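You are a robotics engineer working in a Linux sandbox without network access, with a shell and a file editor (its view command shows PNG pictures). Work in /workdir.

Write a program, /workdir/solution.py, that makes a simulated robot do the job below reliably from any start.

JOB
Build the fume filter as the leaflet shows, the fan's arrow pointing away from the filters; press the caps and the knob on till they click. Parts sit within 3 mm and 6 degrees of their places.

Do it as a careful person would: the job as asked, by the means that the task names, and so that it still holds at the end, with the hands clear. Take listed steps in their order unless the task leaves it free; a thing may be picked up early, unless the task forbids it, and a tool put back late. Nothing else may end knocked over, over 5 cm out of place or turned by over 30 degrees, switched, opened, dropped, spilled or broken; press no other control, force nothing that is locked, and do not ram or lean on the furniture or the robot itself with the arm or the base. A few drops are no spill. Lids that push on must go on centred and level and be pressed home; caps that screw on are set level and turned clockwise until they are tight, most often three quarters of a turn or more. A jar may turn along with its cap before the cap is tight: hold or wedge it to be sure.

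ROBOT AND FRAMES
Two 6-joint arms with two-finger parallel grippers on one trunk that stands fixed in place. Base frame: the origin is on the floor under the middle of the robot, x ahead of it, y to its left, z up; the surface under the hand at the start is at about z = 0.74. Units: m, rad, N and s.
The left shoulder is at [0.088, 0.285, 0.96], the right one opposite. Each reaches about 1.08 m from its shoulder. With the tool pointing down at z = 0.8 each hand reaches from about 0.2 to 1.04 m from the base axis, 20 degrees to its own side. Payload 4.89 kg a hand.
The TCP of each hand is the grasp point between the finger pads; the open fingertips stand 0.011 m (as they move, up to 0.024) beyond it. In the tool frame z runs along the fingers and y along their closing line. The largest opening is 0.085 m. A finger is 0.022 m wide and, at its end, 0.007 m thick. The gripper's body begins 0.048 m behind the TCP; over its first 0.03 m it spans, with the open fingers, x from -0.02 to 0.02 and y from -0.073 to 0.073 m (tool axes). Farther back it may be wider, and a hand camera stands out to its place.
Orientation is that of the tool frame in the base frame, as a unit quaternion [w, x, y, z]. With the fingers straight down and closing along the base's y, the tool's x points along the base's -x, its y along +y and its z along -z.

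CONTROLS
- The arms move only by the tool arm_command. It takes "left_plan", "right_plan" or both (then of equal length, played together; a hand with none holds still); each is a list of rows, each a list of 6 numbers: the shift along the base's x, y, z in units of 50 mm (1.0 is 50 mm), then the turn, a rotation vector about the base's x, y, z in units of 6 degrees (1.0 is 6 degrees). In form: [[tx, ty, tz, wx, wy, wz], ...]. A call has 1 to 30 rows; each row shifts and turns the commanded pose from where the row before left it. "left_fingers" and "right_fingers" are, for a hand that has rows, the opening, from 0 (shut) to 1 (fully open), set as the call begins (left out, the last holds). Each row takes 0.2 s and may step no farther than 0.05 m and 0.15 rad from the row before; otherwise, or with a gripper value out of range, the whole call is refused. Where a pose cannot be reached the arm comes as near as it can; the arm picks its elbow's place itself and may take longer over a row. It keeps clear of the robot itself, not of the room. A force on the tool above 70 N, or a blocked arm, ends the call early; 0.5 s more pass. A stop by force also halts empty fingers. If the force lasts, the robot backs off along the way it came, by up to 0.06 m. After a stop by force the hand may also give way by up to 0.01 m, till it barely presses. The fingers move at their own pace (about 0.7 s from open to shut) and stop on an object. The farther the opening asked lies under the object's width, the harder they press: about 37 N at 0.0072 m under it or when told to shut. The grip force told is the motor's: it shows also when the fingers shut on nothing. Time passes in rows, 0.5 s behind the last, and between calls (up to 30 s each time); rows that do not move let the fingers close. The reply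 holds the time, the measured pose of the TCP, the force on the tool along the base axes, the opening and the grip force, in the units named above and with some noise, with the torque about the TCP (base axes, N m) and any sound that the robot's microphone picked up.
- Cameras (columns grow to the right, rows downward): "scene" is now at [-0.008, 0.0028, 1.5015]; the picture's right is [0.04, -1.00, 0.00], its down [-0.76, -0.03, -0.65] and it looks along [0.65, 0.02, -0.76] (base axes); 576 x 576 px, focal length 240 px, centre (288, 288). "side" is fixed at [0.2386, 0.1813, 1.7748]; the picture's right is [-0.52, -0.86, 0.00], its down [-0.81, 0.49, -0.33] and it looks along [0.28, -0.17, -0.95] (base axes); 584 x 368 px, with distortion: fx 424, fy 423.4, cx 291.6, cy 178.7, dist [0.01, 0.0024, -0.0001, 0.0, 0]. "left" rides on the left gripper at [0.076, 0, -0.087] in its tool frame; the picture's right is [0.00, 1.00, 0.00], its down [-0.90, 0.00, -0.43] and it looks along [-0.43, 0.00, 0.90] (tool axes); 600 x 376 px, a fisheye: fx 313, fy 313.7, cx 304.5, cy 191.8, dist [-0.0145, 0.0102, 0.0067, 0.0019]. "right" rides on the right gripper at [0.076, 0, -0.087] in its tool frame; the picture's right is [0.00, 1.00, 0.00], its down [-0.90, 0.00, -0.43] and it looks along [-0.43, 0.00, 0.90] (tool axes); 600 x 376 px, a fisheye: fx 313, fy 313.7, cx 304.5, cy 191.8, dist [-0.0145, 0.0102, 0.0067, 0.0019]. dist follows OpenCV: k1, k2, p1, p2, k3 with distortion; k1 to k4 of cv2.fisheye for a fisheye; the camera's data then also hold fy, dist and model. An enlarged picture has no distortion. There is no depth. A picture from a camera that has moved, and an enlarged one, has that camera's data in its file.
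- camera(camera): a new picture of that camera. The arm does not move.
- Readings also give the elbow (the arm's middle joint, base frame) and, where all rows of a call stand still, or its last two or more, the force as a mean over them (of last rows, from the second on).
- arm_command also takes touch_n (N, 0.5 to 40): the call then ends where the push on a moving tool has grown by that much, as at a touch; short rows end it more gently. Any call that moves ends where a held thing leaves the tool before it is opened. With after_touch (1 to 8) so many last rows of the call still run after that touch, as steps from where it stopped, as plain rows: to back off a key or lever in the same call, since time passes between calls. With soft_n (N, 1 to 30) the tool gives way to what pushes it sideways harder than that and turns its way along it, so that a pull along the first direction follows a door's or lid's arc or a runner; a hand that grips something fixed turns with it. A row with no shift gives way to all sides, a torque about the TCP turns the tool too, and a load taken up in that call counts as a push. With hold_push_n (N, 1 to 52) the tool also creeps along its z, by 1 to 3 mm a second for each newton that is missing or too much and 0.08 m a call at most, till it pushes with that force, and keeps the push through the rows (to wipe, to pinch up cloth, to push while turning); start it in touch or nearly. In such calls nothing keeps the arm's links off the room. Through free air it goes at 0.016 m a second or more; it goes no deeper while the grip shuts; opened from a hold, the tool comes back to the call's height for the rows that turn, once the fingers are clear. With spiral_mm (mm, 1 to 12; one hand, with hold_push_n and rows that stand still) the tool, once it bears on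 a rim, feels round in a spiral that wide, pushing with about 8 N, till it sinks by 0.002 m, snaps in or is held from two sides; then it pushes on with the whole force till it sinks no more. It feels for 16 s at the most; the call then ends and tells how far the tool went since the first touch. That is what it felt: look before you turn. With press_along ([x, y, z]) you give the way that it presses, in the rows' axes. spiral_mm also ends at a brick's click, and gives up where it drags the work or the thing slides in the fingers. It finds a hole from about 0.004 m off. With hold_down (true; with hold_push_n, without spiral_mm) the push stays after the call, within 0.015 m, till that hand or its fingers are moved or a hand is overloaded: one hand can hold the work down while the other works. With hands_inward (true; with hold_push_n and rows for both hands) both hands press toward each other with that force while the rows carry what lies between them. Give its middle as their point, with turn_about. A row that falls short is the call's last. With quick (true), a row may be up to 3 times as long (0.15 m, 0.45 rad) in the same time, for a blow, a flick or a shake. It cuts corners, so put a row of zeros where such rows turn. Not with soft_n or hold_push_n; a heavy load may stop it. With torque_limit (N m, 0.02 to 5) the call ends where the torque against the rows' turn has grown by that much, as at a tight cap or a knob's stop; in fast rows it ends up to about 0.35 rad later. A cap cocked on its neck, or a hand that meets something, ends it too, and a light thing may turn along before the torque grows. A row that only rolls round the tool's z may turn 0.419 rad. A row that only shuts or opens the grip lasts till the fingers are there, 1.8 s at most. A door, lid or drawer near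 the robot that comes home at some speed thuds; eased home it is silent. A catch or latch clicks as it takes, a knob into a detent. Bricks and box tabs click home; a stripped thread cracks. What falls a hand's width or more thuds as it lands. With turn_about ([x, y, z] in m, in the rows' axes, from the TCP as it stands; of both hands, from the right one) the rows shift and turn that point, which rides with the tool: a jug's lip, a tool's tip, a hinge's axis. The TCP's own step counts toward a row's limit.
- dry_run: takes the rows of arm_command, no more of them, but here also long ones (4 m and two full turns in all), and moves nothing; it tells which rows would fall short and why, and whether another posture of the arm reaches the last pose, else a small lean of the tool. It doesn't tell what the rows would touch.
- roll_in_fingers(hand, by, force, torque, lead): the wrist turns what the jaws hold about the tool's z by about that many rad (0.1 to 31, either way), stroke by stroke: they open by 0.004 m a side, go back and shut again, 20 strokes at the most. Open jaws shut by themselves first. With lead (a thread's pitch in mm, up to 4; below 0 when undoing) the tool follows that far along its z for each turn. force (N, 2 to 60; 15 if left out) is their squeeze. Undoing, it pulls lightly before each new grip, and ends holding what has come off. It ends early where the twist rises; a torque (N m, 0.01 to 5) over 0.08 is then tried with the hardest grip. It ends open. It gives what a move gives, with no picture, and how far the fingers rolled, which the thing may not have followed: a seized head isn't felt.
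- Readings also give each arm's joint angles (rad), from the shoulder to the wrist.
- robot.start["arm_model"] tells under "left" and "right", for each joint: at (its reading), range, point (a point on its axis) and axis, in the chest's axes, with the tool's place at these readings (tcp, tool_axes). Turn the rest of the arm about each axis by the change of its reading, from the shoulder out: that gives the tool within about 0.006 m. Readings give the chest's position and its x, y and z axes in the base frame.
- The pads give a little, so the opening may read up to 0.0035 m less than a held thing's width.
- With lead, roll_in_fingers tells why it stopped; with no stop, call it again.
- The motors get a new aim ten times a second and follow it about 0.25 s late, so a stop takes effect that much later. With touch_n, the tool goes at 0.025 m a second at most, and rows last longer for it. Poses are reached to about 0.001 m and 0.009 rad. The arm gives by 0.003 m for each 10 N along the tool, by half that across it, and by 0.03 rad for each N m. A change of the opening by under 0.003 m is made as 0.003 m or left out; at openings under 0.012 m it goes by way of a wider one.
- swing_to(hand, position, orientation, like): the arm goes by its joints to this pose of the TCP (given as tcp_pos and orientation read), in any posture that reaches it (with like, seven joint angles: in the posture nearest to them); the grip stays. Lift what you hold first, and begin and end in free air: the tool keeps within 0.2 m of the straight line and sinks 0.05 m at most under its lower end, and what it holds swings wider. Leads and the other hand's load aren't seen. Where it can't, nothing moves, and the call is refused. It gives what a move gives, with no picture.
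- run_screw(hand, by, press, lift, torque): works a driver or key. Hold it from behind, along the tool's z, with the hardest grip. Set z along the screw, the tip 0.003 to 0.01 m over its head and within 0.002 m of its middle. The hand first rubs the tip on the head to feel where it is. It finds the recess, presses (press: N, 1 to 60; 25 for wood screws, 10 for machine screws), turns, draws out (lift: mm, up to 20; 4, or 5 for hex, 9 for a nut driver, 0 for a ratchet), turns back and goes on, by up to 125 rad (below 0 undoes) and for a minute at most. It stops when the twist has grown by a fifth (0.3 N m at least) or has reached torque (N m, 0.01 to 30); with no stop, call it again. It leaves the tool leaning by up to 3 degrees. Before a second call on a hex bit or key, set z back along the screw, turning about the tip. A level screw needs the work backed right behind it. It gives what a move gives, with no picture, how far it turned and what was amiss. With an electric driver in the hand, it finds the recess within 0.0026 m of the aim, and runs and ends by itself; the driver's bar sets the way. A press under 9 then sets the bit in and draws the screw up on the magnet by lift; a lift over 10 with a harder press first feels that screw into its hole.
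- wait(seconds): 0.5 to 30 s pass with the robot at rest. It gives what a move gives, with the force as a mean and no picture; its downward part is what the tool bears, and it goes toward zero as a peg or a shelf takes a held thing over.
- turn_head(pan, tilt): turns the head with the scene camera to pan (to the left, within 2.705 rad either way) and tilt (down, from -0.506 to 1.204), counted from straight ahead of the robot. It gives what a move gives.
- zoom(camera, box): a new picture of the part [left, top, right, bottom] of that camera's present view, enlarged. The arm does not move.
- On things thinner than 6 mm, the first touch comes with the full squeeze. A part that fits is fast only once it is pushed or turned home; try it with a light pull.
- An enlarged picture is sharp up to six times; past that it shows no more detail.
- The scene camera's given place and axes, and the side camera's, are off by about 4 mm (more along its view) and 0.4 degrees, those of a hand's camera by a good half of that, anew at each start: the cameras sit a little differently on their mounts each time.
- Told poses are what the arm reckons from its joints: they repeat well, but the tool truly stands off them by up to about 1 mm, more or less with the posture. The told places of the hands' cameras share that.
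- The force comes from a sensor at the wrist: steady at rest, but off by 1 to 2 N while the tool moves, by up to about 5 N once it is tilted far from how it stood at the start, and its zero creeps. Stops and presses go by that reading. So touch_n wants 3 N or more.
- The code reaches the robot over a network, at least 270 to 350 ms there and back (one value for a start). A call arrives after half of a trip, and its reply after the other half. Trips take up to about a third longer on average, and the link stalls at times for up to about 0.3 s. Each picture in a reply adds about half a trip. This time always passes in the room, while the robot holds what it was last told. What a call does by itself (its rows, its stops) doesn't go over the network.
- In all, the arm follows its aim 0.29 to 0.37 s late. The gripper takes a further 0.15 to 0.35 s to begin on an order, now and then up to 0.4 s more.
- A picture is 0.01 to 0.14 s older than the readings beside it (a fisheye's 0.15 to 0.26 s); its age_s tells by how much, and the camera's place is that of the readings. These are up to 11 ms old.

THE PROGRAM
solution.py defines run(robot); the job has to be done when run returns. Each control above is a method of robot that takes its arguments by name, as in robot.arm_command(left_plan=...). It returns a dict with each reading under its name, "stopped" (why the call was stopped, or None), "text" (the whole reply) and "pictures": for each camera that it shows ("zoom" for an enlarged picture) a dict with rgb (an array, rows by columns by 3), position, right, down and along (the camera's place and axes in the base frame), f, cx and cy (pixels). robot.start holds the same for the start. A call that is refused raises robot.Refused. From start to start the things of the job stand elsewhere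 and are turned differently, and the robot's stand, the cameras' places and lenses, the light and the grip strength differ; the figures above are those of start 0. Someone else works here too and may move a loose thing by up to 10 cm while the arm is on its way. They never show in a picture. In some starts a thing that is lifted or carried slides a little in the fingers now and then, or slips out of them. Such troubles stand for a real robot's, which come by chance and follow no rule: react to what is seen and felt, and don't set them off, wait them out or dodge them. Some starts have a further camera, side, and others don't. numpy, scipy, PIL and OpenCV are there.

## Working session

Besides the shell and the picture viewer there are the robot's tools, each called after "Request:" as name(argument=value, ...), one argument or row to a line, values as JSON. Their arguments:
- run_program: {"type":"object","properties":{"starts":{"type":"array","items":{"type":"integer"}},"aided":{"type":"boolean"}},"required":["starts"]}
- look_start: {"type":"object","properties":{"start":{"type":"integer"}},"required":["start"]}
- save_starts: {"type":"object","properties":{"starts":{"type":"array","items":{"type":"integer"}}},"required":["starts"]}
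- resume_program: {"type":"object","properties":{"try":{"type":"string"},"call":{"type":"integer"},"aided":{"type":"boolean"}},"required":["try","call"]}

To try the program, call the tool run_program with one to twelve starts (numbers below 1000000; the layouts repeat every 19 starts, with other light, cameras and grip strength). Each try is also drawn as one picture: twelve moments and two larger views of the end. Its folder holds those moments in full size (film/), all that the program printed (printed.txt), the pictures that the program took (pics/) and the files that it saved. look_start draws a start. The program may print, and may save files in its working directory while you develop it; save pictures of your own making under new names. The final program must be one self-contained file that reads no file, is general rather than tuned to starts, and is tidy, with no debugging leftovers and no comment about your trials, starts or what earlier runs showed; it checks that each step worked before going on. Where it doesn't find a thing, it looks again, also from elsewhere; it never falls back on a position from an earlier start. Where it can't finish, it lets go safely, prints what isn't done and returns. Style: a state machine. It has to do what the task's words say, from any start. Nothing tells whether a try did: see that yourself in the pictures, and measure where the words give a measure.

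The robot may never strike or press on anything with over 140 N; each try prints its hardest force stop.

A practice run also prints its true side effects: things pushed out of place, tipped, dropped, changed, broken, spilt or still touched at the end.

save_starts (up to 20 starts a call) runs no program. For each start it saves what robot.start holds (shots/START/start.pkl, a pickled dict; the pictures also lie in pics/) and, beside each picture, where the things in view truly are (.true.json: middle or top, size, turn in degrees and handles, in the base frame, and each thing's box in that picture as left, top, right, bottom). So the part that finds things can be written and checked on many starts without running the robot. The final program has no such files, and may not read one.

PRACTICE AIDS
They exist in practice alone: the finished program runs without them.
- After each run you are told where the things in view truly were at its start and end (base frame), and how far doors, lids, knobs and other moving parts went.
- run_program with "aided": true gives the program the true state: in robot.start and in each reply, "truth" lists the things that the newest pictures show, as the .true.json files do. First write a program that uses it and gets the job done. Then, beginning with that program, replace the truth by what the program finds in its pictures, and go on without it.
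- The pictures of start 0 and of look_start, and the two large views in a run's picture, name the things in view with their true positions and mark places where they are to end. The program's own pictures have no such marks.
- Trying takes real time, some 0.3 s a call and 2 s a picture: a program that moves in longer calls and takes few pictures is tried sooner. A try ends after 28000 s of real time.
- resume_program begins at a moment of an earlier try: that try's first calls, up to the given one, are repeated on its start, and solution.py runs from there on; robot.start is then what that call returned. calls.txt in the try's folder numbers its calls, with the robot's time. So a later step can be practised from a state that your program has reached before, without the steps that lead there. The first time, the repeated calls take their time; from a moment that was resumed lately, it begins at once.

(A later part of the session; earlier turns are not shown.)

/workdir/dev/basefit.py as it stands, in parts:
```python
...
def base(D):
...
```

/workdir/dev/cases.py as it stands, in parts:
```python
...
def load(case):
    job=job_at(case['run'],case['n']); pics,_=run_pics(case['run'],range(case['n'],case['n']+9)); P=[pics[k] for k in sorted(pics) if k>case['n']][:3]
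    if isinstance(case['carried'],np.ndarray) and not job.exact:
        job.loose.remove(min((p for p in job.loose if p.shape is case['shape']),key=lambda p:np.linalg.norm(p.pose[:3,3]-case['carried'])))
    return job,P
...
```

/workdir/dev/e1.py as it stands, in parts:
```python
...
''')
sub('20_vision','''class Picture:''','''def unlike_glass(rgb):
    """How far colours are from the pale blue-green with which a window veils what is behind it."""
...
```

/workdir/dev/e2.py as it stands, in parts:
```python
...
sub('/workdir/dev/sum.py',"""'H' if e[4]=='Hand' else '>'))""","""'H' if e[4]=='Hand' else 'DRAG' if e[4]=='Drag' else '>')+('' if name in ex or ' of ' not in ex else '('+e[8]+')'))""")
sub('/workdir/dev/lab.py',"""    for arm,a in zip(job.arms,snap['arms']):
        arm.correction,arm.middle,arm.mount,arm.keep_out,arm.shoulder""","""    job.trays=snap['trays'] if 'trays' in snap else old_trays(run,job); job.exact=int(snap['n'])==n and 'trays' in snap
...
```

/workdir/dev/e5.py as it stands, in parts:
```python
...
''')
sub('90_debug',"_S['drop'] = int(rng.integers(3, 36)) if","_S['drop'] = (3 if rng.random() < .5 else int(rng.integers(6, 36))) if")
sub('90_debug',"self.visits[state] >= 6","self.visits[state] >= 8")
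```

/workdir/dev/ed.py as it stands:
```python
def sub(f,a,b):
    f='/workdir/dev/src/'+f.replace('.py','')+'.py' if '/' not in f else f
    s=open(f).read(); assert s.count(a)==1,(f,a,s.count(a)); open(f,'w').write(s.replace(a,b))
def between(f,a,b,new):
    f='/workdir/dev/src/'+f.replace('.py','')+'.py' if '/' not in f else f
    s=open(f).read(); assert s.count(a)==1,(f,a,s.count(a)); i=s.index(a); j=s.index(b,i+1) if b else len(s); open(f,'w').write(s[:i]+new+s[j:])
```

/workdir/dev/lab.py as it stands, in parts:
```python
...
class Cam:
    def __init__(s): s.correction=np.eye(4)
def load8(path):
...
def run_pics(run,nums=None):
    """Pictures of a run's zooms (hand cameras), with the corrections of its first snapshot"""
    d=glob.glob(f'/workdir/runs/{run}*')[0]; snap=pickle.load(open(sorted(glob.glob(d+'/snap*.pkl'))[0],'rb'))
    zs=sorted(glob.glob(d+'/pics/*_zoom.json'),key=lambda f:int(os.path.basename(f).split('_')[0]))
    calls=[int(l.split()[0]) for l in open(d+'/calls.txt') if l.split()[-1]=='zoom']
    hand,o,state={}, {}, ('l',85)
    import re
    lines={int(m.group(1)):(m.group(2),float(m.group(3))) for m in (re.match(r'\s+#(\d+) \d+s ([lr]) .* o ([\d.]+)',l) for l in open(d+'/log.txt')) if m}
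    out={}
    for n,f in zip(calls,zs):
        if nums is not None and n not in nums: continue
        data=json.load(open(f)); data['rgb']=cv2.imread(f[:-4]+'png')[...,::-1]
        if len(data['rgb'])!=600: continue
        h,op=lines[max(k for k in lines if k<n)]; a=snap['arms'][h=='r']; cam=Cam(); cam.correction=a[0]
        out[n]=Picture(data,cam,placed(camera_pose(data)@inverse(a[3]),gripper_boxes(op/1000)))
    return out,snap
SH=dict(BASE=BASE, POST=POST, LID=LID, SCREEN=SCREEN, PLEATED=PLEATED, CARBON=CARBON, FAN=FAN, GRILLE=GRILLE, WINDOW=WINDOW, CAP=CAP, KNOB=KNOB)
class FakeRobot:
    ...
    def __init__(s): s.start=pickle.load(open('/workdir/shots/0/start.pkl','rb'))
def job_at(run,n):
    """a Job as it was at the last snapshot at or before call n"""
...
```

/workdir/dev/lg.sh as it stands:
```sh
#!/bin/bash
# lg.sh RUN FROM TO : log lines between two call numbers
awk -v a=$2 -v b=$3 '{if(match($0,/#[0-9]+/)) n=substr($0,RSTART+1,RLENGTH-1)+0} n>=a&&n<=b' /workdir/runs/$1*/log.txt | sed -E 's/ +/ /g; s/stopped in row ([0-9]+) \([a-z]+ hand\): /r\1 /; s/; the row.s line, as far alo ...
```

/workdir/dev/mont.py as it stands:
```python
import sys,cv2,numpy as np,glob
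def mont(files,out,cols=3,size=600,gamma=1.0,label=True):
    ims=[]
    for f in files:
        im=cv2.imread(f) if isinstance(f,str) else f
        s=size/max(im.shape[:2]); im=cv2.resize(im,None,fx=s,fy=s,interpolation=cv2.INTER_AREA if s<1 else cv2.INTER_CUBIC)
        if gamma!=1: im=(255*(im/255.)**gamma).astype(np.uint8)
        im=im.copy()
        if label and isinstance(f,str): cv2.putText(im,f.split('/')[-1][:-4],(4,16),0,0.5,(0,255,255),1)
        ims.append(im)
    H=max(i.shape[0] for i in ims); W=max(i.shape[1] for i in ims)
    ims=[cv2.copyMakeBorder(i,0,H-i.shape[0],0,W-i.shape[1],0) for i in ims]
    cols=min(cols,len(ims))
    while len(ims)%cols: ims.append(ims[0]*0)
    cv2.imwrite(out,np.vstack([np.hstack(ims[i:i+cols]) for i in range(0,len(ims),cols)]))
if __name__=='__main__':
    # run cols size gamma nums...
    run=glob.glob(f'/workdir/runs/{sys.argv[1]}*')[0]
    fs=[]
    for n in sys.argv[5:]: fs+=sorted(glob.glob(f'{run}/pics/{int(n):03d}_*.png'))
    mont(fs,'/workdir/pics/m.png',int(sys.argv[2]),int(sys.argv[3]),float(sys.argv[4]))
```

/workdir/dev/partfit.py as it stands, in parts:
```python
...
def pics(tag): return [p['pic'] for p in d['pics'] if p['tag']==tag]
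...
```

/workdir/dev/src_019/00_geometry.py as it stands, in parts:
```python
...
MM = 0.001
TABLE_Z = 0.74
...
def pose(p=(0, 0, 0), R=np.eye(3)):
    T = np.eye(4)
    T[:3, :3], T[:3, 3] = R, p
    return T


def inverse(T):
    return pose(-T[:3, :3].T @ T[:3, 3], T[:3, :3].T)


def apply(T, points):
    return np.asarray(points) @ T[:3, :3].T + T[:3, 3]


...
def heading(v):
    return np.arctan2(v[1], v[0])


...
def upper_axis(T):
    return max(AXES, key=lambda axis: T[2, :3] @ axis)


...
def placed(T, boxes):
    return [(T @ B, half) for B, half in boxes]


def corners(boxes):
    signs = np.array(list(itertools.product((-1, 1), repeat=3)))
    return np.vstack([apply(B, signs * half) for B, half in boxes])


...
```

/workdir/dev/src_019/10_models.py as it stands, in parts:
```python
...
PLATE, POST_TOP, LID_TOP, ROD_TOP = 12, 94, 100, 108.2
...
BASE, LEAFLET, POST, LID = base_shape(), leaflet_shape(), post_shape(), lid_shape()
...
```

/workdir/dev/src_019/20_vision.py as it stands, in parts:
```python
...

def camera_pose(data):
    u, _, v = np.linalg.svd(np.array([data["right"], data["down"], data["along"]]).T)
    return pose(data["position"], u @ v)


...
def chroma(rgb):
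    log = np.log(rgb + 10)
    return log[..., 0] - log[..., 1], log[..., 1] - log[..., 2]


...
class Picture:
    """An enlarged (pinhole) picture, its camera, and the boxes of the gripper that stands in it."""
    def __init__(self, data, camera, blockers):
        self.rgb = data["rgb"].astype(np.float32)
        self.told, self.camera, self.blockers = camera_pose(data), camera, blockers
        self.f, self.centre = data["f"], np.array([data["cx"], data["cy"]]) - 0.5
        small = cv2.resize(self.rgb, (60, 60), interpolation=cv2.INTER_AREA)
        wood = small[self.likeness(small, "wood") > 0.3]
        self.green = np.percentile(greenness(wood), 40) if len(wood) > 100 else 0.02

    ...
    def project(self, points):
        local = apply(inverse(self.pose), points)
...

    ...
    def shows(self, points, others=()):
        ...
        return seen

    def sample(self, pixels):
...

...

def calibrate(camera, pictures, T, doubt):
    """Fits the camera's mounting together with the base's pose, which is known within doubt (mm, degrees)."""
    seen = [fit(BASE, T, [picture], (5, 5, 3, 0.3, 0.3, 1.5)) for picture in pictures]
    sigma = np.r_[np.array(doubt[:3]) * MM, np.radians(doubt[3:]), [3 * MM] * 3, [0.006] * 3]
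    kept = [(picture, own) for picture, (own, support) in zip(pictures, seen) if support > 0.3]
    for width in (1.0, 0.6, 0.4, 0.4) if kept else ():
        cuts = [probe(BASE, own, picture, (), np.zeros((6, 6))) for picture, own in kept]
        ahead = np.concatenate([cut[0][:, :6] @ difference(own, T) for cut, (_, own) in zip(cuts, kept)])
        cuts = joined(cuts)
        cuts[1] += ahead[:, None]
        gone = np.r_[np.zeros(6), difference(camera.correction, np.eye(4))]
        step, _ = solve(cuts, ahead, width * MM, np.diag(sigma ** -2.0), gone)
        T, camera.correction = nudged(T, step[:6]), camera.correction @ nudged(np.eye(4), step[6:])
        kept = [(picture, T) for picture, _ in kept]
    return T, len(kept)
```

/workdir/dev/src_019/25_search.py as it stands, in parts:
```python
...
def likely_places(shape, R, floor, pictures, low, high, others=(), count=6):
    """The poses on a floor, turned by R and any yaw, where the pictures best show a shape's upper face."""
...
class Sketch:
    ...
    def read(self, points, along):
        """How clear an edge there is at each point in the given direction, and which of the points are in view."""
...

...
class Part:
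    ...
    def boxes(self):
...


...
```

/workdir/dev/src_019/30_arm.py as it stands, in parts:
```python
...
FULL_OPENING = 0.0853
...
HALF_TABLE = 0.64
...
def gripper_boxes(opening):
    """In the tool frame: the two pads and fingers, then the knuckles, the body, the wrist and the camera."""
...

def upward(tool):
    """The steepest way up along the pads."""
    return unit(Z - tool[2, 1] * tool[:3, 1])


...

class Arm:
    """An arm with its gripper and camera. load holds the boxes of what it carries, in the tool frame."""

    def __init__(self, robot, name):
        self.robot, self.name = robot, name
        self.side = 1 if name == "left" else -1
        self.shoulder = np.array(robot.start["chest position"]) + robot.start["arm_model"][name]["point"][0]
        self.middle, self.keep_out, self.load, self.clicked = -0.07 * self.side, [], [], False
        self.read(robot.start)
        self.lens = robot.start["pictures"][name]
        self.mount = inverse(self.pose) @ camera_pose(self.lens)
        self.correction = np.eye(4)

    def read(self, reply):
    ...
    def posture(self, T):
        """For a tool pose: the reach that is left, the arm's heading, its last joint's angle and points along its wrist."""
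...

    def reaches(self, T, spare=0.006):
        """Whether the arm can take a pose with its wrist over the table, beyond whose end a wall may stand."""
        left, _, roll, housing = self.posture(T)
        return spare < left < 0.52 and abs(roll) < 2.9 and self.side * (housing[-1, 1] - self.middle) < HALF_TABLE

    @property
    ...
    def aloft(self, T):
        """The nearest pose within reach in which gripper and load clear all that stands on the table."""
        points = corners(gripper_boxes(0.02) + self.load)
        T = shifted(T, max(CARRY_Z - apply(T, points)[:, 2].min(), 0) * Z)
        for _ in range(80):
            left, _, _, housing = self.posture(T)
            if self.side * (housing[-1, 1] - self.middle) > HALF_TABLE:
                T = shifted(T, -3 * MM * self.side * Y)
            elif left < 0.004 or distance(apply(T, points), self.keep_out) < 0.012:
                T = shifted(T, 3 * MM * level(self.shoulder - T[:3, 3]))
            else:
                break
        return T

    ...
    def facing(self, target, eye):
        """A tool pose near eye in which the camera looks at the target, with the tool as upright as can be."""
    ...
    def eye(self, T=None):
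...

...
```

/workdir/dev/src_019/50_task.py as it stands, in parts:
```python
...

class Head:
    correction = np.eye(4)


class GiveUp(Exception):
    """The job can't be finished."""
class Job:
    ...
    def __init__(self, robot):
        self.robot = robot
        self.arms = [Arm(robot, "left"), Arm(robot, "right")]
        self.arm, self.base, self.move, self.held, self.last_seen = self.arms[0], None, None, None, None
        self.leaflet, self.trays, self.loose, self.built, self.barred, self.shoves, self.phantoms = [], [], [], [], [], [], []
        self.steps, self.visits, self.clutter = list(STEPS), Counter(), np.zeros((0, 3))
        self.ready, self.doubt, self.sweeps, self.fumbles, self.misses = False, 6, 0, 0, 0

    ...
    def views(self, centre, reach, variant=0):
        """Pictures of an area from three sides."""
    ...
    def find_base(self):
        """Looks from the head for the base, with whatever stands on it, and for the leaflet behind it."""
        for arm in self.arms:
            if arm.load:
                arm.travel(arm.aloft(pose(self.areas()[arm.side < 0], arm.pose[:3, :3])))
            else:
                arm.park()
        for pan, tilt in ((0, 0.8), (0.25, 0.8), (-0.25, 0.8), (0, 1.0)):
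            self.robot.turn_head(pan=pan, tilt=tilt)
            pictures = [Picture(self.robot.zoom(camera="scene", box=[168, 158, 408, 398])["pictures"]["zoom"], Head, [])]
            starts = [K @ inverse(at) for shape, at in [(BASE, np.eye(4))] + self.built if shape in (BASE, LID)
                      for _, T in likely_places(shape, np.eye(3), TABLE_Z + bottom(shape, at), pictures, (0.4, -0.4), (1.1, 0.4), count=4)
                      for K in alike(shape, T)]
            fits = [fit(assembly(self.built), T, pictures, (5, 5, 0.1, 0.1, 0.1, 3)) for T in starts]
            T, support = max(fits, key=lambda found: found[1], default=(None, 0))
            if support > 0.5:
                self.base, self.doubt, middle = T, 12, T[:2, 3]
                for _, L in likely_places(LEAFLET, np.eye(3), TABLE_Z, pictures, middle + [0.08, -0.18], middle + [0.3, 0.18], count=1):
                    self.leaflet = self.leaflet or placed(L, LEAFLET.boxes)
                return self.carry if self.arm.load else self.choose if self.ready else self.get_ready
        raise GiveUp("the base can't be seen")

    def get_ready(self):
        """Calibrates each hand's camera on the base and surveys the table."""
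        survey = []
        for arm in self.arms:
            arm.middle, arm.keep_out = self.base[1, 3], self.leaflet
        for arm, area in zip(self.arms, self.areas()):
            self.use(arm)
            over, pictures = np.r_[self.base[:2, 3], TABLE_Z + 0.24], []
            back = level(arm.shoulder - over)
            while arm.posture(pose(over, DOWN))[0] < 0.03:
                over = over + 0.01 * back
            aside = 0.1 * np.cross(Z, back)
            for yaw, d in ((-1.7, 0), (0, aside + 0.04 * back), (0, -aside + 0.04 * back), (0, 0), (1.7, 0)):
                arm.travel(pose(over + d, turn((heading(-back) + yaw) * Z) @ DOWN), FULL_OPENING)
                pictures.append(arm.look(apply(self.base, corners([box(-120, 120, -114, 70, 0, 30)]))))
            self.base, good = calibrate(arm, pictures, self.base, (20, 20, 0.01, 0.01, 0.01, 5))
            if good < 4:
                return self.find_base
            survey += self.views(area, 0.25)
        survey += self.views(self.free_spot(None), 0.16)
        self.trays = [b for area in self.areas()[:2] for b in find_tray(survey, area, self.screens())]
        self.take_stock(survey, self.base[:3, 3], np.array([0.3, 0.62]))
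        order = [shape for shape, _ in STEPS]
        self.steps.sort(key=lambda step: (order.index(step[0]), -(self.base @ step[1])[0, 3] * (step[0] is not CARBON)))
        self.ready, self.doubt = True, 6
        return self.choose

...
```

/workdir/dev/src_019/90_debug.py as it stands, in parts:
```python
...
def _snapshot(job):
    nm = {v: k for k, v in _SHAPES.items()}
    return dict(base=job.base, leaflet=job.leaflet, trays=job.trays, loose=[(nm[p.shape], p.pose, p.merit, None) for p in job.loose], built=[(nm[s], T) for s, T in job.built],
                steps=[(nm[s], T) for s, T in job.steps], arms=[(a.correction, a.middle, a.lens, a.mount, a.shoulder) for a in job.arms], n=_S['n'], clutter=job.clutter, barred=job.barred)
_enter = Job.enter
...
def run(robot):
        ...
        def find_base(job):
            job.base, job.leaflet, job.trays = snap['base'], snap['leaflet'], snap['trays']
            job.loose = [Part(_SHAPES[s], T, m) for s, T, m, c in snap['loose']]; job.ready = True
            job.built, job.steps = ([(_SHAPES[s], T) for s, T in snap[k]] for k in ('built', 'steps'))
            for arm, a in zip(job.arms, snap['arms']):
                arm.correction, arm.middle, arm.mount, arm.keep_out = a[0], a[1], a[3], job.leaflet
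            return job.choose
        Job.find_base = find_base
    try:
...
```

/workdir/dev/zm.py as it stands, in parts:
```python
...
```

View /workdir/pics/m.png

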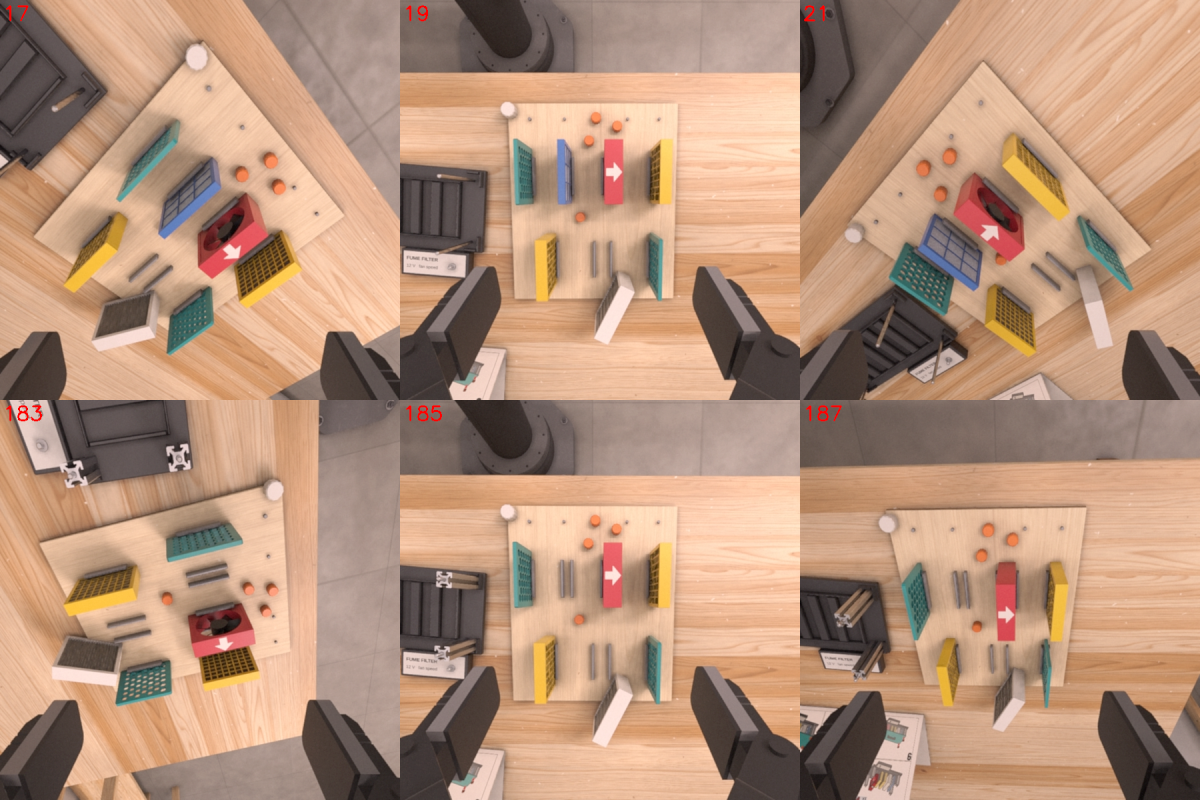

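```bash
cd /workdir && dev/lg.sh 019_start163 325 342 260 | cut -c1-260; cat > /tmp/t.py <<'EOF'
from lab import *
for d in sorted(glob.glob('/workdir/runs/01[789]*')):
    run=os.path.basename(d)
    try: pics,snap=run_pics(run,range(1,46))
    except Exception as e: print(run,e); continue
    ks=sorted(pics); base=snap['base']; out=[]
    for grp in (ks[:5],ks[8:13]):
        lab_,blk=[],[]
        for k in grp:
            p=pics[k]; pts=apply(base,np.array([[x,y,20.3] for x in range(0,91,5) for y in range(-105,-74,5)])*MM)
            s=p.shows(pts,placed(base,BASE.boxes[3:])); rgb=p.sample(p.project(pts)[None])[0][s]
            if len(rgb)>20: lab_.append(np.median(rgb,0))
            pts=apply(base,np.array([[x,y,12] for x in range(-85,86,10) for y in (-60,60)])*MM)
            s=p.shows(pts,placed(base,BASE.boxes[1:])); rgb=p.sample(p.project(pts)[None])[0][s]
            if len(rgb)>10: blk.append(np.median(rgb,0))
        w=np.median(lab_,0); b=np.median(blk,0); out.append(f"{w.max():.0f} {np.array(chroma(w)).round(2)} blk {b.max():.0f} {np.array(chroma(b)).round(2)}")
    s=''
    for name in ('PLEATED','KNOB'):
      for n,T,m,_ in snap['loose']:
        if n==name:
            up=upper_axis(T); top=apply(T,up*SH[n].half+ (np.array([0,.04,0]) if abs(up[0])>.9 and n=='PLEATED' else 0)); v=[pics[k].sample(pics[k].project(top[None])[None])[0][0] for k in ks[5:8] if pics[k].shows(top[None])[0]]
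            if v: v=np.median(v,0); s+=f' {n[0]} {m:.2f} {v.max():.0f} {np.array(chroma(v)).round(2)}'
    print(run[2:].replace('start',''),'L',out[0],'| R',out[1],s)
EOF
dev/py /tmp/t.py
```

```text
 fit#325 knob s=4 q=0.34 [ 1.04 4.58 1.28 0.26 3.66 -2.32]
 merit=0.07
 fit#325 knob s=4 q=0.38 [ 0.48 3.42 1.04 0.3 2.59 -0.72]
 merit=0.29
search [5 pleated filter] #325 1162s cpu 495 
 #326 1167s r 13r fingers=1.0 [ 617.9 96.1 1043.2] F [-0.2 -0.5 0.5] o 85.3 
 #328 1170s r 11r fingers=1.0 [ 724.5 -2.7 1024.4] F [ 0.6 1.1 1. ] o 85.3 
 #330 1175s r 17r fingers=1.0 [ 616.1 -58.5 1043.4] F [ 0. 0. 0.2] o 85.3 
 stock [ 688. 18. 775.] new: gone: [] moved: []
choose [5 pleated filter] #331 1175s cpu 508 
inspect [5 pleated filter] #331 1175s cpu 520 
 #332 1206s r 18r fingers=1.0 [ 421.8 -514.2 905. ] F [ 0.8 1.1 1.9] o 85.3 
 fit#333 pleated filter s=4 q=0.23 [ 4.65 -2.28 0.36 0.61 1.14 1.99]
 merit=0.01
search [5 pleated filter] #333 1206s cpu 520 
 #334 1211s r 19r fingers=1.0 [ 312.8 -451.6 1043.6] F [-0.1 0. 0.5] o 85.3 
 #336 1216s r 17r fingers=1.0 [ 419.7 -508.6 1023.7] F [ 0.4 1.1 2.1] o 85.3 
 #338 1219s r 12r fingers=1.0 [ 338.4 -570.3 1037.2] F [-1.4 1. 0.2] o 85.3 r9 the force on the tool passed its limit at 70 N (the readings are from after the stop); the commanded pose is now the measured one 
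 stock [ 383. -530. 778.] new: gone: [] moved: []
choose [5 pleated filter] #339 1219s cpu 544 
search [5 pleated filter] #339 1219s cpu 544 
 #340 1246s r 13r [ 349.9 -389.7 1170.2] F [-0.5 -0.4 0.6] o 85.3 
 #341 1251s l 17r fingers=1.0 [ 414.6 4.9 1108.8] F [-0.4 0.1 -0.9] o 85.3 
7_114 L 185 [0.02 0.07] blk 61 [0.02 0.04] | R 173 [0.   0.08] blk 63 [-0.    0.03]  P 0.53 222 [0.02 0.07] K 0.54 218 [0.02 0.08]
7_115 L 204 [-0.01  0.01] blk 66 [-0.02 -0.04] | R 199 [0.02 0.03] blk 65 [ 0.02 -0.01]  P 0.69 221 [-0.01  0.01] K 0.80 213 [-0.01  0.01]
7_116 L 197 [-0.02  0.02] blk 61 [-0.02 -0.02] | R 200 [0.04 0.03] blk 68 [ 0.03 -0.01]  P 0.77 241 [-0.02  0.01] K 0.59 218 [-0.02  0.02]
7_117 L 189 [-0.05 -0.01] blk 62 [-0.05 -0.06] | R 200 [-0.03  0.03] blk 65 [-0.04 -0.02]  P 0.68 223 [-0.04 -0.02] K 0.62 223 [-0.04 -0.02]
7_119 L 195 [ 0.01 -0.02] blk 67 [ 0.01 -0.07] | R 215 [-0.04  0.01] blk 69 [-0.05 -0.04]  P 0.79 213 [ 0.01 -0.02] K 0.73 217 [ 0.01 -0.03]
7_120 L 183 [-0.04 -0.01] blk 59 [-0.05 -0.06] | R 164 [-0.    0.01] blk 55 [-0.01 -0.02]  P 0.70 204 [-0.04 -0.02] K 0.72 212 [-0.04 -0.01]
7_121 L 217 [0.02 0.05] blk 70 [ 0.02 -0.  ] | R 206 [-0.05 -0.  ] blk 72 [-0.05 -0.05]  P 0.64 253 [0.02 0.04] K 0.69 231 [0.02 0.05]
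7_124 L 185 [-0.01  0.03] blk 59 [-0.02 -0.  ] | R 201 [-0.02  0.04] blk 63 [-0.03 -0.01]  P 0.63 222 [0.   0.02] K 0.62 215 [-0.02  0.03]
7_125 L 233 [0.01 0.04] blk 71 [ 0.01 -0.  ] | R 190 [0.04 0.06] blk 56 [0.03 0.01]  P 0.71 255 [0.   0.03] K 0.74 255 [0.02 0.03]
7_130 L 207 [-0.08 -0.01] blk 67 [-0.09 -0.07] | R 190 [-0.01  0.02] blk 62 [-0.02 -0.03]  P 0.76 228 [-0.08 -0.01] K 0.63 240 [-0.08 -0.02]
7_131 L 190 [0.   0.03] blk 60 [ 0.   -0.02] | R 197 [-0.03  0.  ] blk 67 [-0.03 -0.05]  P 0.57 223 [0.01 0.03] K 0.73 220 [0.   0.03]
7_132 L 203 [-0.01  0.02] blk 68 [-0.01 -0.02] | R 183 [0.01 0.07] blk 58 [0.01 0.02]  P 0.78 246 [-0.    0.01] K 0.70 233 [-0.    0.01]
8_133 L 186 [-0.01  0.03] blk 63 [-0.02 -0.02] | R 161 [0.01 0.03] blk 54 [ 0.01 -0.02]  P 0.64 229 [-0.01  0.03] K 0.71 212 [-0.02  0.03]
8_136 L 215 [0.   0.03] blk 68 [-0.   -0.01] | R 191 [-0.01  0.03] blk 62 [-0.01 -0.01]  P 0.69 254 [0.   0.02] K 0.68 253 [0.01 0.02]
8_137 L 207 [-0.01  0.02] blk 66 [-0.02 -0.02] | R 196 [0.02 0.03] blk 65 [ 0.01 -0.01]  P 0.73 250 [-0.01  0.02] K 0.54 237 [-0.01  0.02]
8_138 L 191 [-0.01  0.05] blk 60 [-0.02  0.01] | R 217 [0.01 0.05] blk 65 [-0.    0.01]  P 0.82 223 [0.   0.05] K 0.72 225 [-0.    0.05]
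8_139 L 204 [-0.03  0.01] blk 61 [-0.04 -0.03] | R 200 [-0.03  0.03] blk 67 [-0.03 -0.02]  P 0.65 227 [-0.03  0.01] K 0.76 211 [-0.02  0.  ]
8_140 L 190 [-0.    0.03] blk 64 [-0.01 -0.  ] | R 191 [0.01 0.05] blk 63 [-0.    0.01]  P 0.70 228 [-0.    0.04] K 0.70 215 [0.   0.03]
8_142 L 184 [-0.02  0.01] blk 60 [-0.03 -0.04] | R 196 [-0.    0.03] blk 69 [-0.01 -0.01]  P 0.69 229 [-0.01  0.  ] K 0.86 205 [-0.01  0.01]
8_143 L 192 [-0.01  0.04] blk 59 [-0.02  0.  ] | R 176 [-0.06  0.  ] blk 59 [-0.07 -0.04]  P 0.67 217 [0.   0.04] K 0.66 213 [-0.01  0.04]
8_147 L 209 [0.02 0.07] blk 63 [0.01 0.03] | R 196 [-0.01  0.06] blk 60 [-0.01  0.  ]  P 0.69 248 [0.02 0.06] K 0.62 234 [0.02 0.06]
8_149 L 200 [0.01 0.07] blk 61 [0.01 0.03] | R 213 [0.   0.04] blk 69 [-0.01  0.01]  P 0.72 227 [0.01 0.07] K 0.50 234 [0.02 0.06]
8_150 L 193 [0.   0.04] blk 65 [-0.  0.] | R 181 [-0.05 -0.  ] blk 67 [-0.08 -0.03]  P 0.61 215 [0.01 0.04] K 0.74 213 [0.   0.03]
8_151 L 209 [-0.    0.05] blk 71 [-0.    0.02] | R 206 [0.02 0.08] blk 67 [0.01 0.04]  P 0.79 246 [-0.    0.05] K 0.66 230 [-0.01  0.04]
9_152 L 180 [-0.03  0.01] blk 62 [-0.03 -0.03] | R 171 [-0.    0.04] blk 60 [ 0.   -0.01]  P 0.54 219 [-0.02  0.01] K 0.69 211 [-0.03  0.01]
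9_153 L 187 [-0.05  0.  ] blk 67 [-0.06 -0.03] | R 200 [-0.02  0.02] blk 64 [-0.03 -0.02]  P 0.60 214 [-0.04  0.  ] K 0.70 206 [-0.04 -0.  ]
9_154 L 199 [-0.02  0.01] blk 65 [-0.03 -0.02] | R 181 [-0.01  0.02] blk 57 [-0.02 -0.02]  P 0.76 250 [-0.01  0.01] K 0.70 237 [-0.01  0.01]
9_156 L 195 [-0.02 -0.  ] blk 62 [-0.03 -0.04] | R 198 [-0.    0.05] blk 63 [-0.01 -0.01]  P 0.71 225 [-0.01 -0.01] K 0.66 214 [-0.01 -0.01]
9_157 L 202 [0.02 0.05] blk 62 [0.03 0.  ] | R 254 [0.01 0.04] blk 81 [0.02 0.  ]  P 0.74 231 [0.03 0.06] K 0.63 236 [0.02 0.05]
9_160 L 197 [0.01 0.04] blk 62 [-0.  0.] | R 196 [-0.03  0.02] blk 69 [-0.04 -0.03]  P 0.64 238 [0.02 0.04] K 0.58 234 [0.01 0.04]
9_161 L 212 [-0.    0.03] blk 71 [-0.01 -0.01] | R 207 [-0.05  0.01] blk 78 [-0.05 -0.04]  P 0.63 238 [0.   0.03] K 0.70 235 [0.   0.03]
9_163 L 219 [0.14 0.04] blk 65 [0.13 0.01] | R 203 [-0.02  0.  ] blk 64 [-0.03 -0.04] 
9_164 L 189 [-0.03  0.  ] blk 63 [-0.03 -0.04] | R 188 [-0.02  0.02] blk 68 [-0.03 -0.01]  P 0.66 255 [-0.02 -0.01] K 0.65 221 [-0.03  0.01]
9_165 L 192 [-0.01  0.02] blk 61 [-0.02 -0.02] | R 180 [-0.02  0.01] blk 62 [-0.02 -0.03]  P 0.66 230 [-0.01  0.01] K 0.71 211 [0.   0.02]
9_167 L 176 [-0.06 -0.  ] blk 55 [-0.08 -0.05] | R 197 [0.01 0.03] blk 63 [ 0.01 -0.01]  P 0.72 204 [-0.06 -0.01] K 0.54 163 [-0.07  0.01]
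9_169 L 201 [-0.02 -0.01] blk 67 [-0.03 -0.06] | R 178 [0.01 0.02] blk 58 [ 0.01 -0.01]  P 0.66 230 [-0.02  0.  ] K 0.80 225 [-0.02 -0.02]
```

```bash
cd /workdir && python3 dev/zm.py 019_start163 3 400 0.8 333 335 337 339; ls runs/019_start163/film | head -20; sed -n '/^33[6-9] /p' runs/019_start163/calls.txt | cut -c1-200
```

```text
00_0s.png
01_37s.png
02_85s.png
03_166s.png
04_234s.png
05_334s.png
06_416s.png
07_622s.png
08_876s.png
09_1124s.png
10_1346s.png
11_1540s.png
336 1216.2 s arm_command
337 1216.5 s zoom
338 1219.2 s arm_command
339 1219.6 s zoom
```

View /workdir/pics/m.png

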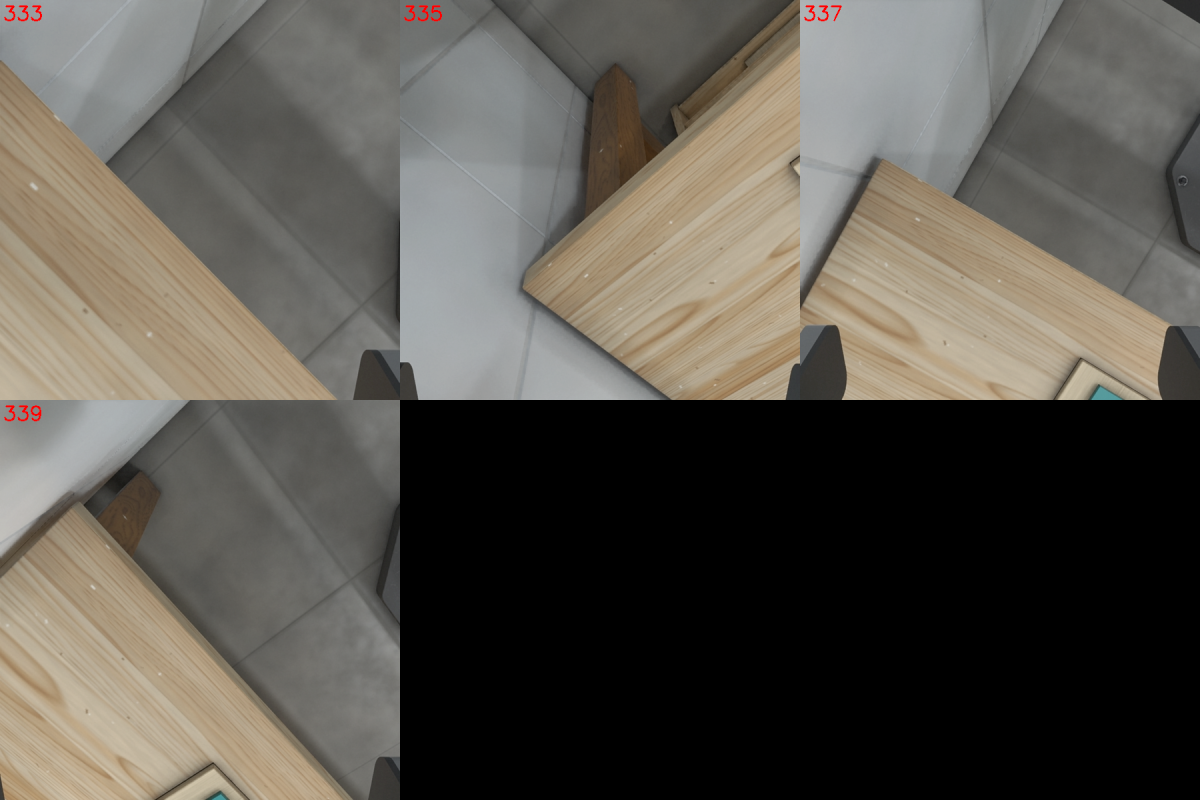

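View /workdir/runs/019_start163/film.png

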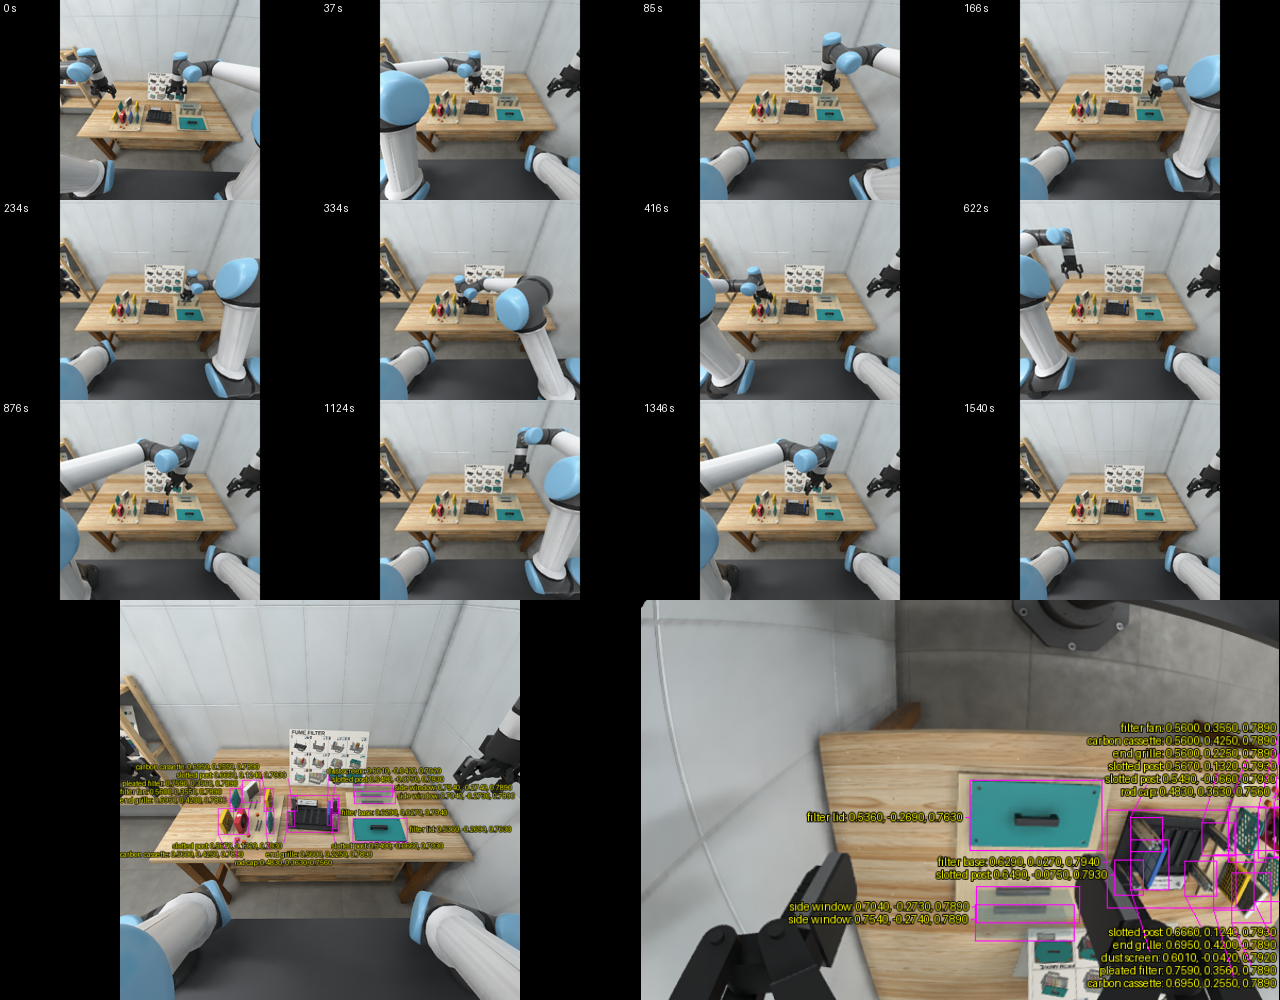

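```bash
cd /workdir && cat > /tmp/t.py <<'EOF'
from lab import *
job=job_at('019_start163',333); pics,_=run_pics('019_start163',{335,337,339}); arm=job.arms[1]
print('base',job.base[:3,3],arm.middle)
p=pics[337]
for px in ((80*1.5,158*1.5),(0,305*1.5)):
    ray=p.pose[:3,:3]@np.r_[(np.array(px)-p.centre)/p.f,1]; print(p.pose[:3,3]+ray*(TABLE_Z-p.pose[2,3])/ray[2])
target=np.r_[.383,-.530,TABLE_Z+.04]
for d in ([-0.16, -0.17 * arm.side, 0.4], [0, 0, 0.42], [-0.16, 0.17 * arm.side, 0.4]):
    T=arm.facing(target,target+np.array(d)*(0.55+1.8*.16)); print(T[:3,3],'housing',arm.posture(T)[3][-1],[round(corners(placed(T,[b]))[:,1].min(),3) for b in gripper_boxes(FULL_OPENING)[4:]])
EOF
dev/py /tmp/t.py
```

```text
base [0.61 0.03 0.74] 0.029226043258694333
[ 0.4  -0.64  0.74]
[ 0.54 -0.64  0.74]
[ 0.31 -0.45  1.04] housing [ 0.09 -0.52  1.26] [np.float64(-0.514), np.float64(-0.441), np.float64(-0.511), np.float64(-0.492), np.float64(-0.431), np.float64(-0.496)]
[ 0.42 -0.51  1.02] housing [ 0.32 -0.61  1.27] [np.float64(-0.577), np.float64(-0.488), np.float64(-0.573), np.float64(-0.544), np.float64(-0.556), np.float64(-0.497)]
[ 0.3  -0.6   1.04] housing [ 0.04 -0.58  1.28] [np.float64(-0.661), np.float64(-0.606), np.float64(-0.665), np.float64(-0.676), np.float64(-0.703), np.float64(-0.596)]
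```

```bash
cd /workdir && cat > /tmp/e.py <<'EOF'
from ed import *
sub('20_vision','''        self.rgb = data["rgb"].astype(np.float32)
''','''        self.rgb = np.minimum(data["rgb"] * camera.gain, 255 * camera.gain.min()).astype(np.float32)
''')
sub('20_vision','''def calibrate(camera, pictures, T, doubt):''','''def balance(camera, pictures, T):
    """Takes out the camera's colour cast, and some of its exposure, by the black base at T."""
    points = apply(T, [(x * MM, y * MM, PLATE * MM) for x in range(-88, 89, 8) for y in range(-60, 61, 8)])
    rgb = np.median(np.vstack([picture.sample(picture.project(points)[None])[0][picture.shows(points)] for picture in pictures]), 0)
    camera.gain = camera.gain * np.clip(rgb[1], 54, 72) * np.array([0.985, 1, 1.03]) / rgb


def calibrate(camera, pictures, T, doubt):''')
sub('20_vision','''def camera_pose(data):''','''class Camera:
    """What has been learnt about a camera: the correction of its mounting and the gains of its colours."""
    correction, gain = np.eye(4), np.ones(3)


def camera_pose(data):''')
sub('30_arm','class Arm:','class Arm(Camera):')
sub('30_arm','''        self.correction = np.eye(4)
''','')
sub('30_arm','''    def reaches(self, T, spare=0.006):
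        """Whether the arm can take a pose with its wrist over the table, beyond whose end a wall may stand."""
        left, _, roll, housing = self.posture(T)
        return spare < left < 0.52 and abs(roll) < 2.9 and self.side * (housing[-1, 1] - self.middle) < HALF_TABLE
''','''    def overhangs(self, T, housing):
        """Whether wrist or hand would stand out past the table's end, where there may be a wall."""
        return (self.side * (np.r_[housing[-1, 1], HAND @ T[1, :3] + T[1, 3]] - self.middle)).max() > HALF_TABLE

    def reaches(self, T, spare=0.006):
        left, _, roll, housing = self.posture(T)
        return spare < left < 0.52 and abs(roll) < 2.9 and not self.overhangs(T, housing)
''')
sub('30_arm','''            if self.side * (housing[-1, 1] - self.middle) > HALF_TABLE:''','''            if self.overhangs(T, housing):''')
sub('30_arm','''def upward(tool):''','''HAND = corners(gripper_boxes(FULL_OPENING))


def upward(tool):''')
sub('50_task','''class Head:
    correction = np.eye(4)


''','')
sub('50_task','''        self.arms = [Arm(robot, "left"), Arm(robot, "right")]
''','''        self.head, self.arms = Camera(), [Arm(robot, "left"), Arm(robot, "right")]
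''')
sub('50_task','''            pictures = [Picture(self.robot.zoom(camera="scene", box=[168, 158, 408, 398])["pictures"]["zoom"], Head, [])]
''','''            data = self.robot.zoom(camera="scene", box=[168, 158, 408, 398])["pictures"]["zoom"]
            pictures = [Picture(data, self.head, [])]
''')
sub('50_task','''                self.base, self.doubt, middle = T, 12, T[:2, 3]
                for _, L in likely_places(LEAFLET, np.eye(3), TABLE_Z, pictures, middle + [0.08, -0.18], middle + [0.3, 0.18], count=1):
                    self.leaflet = self.leaflet or placed(L, LEAFLET.boxes)
                return self.carry if self.arm.load else self.choose if self.ready else self.get_ready
''','''                self.base, self.doubt = T, 12
                if self.ready:
                    return self.carry if self.arm.load else self.choose
                balance(self.head, pictures, T)
                found = likely_places(LEAFLET, np.eye(3), TABLE_Z, [Picture(data, self.head, [])], T[:2, 3] + [0.08, -0.18], T[:2, 3] + [0.3, 0.18])
                self.leaflet = placed(found[0][1] if found else pose(T[:3, 3] + 0.15 * X), LEAFLET.boxes)
                return self.get_ready
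''')
sub('50_task','''                return self.find_base
            survey += self.views(area, 0.25)''','''                return self.find_base
            balance(arm, pictures, self.base)
            survey += self.views(area, 0.25)''')
sub('90_debug',"arms=[(a.correction, a.middle, a.lens, a.mount, a.shoulder) for a in job.arms],","arms=[(a.correction, a.middle, a.lens, a.mount, a.shoulder) for a in job.arms], gains=[a.gain for a in job.arms],")
sub('90_debug',"""            return job.choose
""","""            for arm, g in zip(job.arms, snap.get('gains', [])): arm.gain = g
            return job.choose
""")
s=open('/workdir/dev/lab.py').read()
s=s.replace("def __init__(s): s.correction=np.eye(4)","def __init__(s): s.correction=np.eye(4); s.gain=np.ones(3)")
s=s.replace("cam=Cam(); cam.correction=a[0]\n","cam=Cam(); cam.correction=a[0]; cam.gain=snap.get('gains',[np.ones(3)]*2)[h=='r']\n")
s=s.replace("        out[n]=Picture(data,cam,placed(camera_pose(data)@inverse(a[3]),gripper_boxes(op/1000)))","        out[n]=Picture(data,cam,placed(camera_pose(data)@inverse(a[3]),gripper_boxes(op/1000))); out[n].data=data")
open('/workdir/dev/lab.py','w').write(s)
EOF
dev/py /tmp/e.py; head -50 runs/019_start163/calls.txt | awk '{printf "%s:%s ", $1, $4}'; ls runs/019_start163/pics | head -5; cat > /tmp/t.py <<'EOF'
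from lab import *
for d in sorted(glob.glob('/workdir/runs/01[89]*')):
    snap=pickle.load(open(sorted(glob.glob(d+'/snap*.pkl'))[0],'rb')); L=snap['leaflet'][0][0]; T=L@inverse(LEAFLET.boxes[0][0])
    print(d[-3:],((T[:2,3]-snap['base'][:2,3])*1000).round(),np.degrees(heading(T[:3,0])).round(),end=' | ')
EOF
dev/py /tmp/t.py
```

```text
1:arm_command 2:arm_command 3:turn_head 4:zoom 5:arm_command 6:arm_command 7:zoom 8:arm_command 9:zoom 10:arm_command 11:zoom 12:arm_command 13:zoom 14:arm_command 15:zoom 16:arm_command 17:zoom 18:arm_command 19:zoom 20:arm_command 21:zoom 22:arm_command 23:arm_command 24:zoom 25:arm_command 26:zoom 27:arm_command 28:zoom 29:arm_command 30:zoom 31:arm_command 32:zoom 33:arm_command 34:arm_command 35:zoom 36:arm_command 37:zoom 38:arm_command 39:zoom 40:arm_command 41:arm_command 42:zoom 43:arm_command 44:zoom 45:arm_command 46:zoom 47:arm_command 48:arm_command 49:zoom 50:arm_command 000_left.json
000_left.png
000_right.json
000_right.png
000_scene.json
133 [182.   2.] -4.0 | 136 [154. 109.] -3.0 | 137 [128.  52.] -4.0 | 138 [199.  10.] 11.0 | 139 [154.  34.] 1.0 | 140 [129.  52.] -0.0 | 142 [188. -73.] -13.0 | 143 [197. -50.] -4.0 | 147 [210. -16.] -0.0 | 149 [220. -43.] -1.0 | 150 [ 232. -103.] 7.0 | 151 [194. -97.] 7.0 | 152 [175. -16.] -4.0 | 153 [ 172. -110.] 1.0 | 154 [213. -34.] 14.0 | 156 [133.  44.] -4.0 | 157 [196.  23.] 11.0 | 160 [193. -18.] 6.0 | 161 [209. -60.] -13.0 | 163 [242. -55.] -4.0 | 164 [184.  20.] -3.0 | 165 [125.  19.] 4.0 | 167 [129.  60.] 4.0 | 169 [ 199. -115.] 6.0 | 
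```

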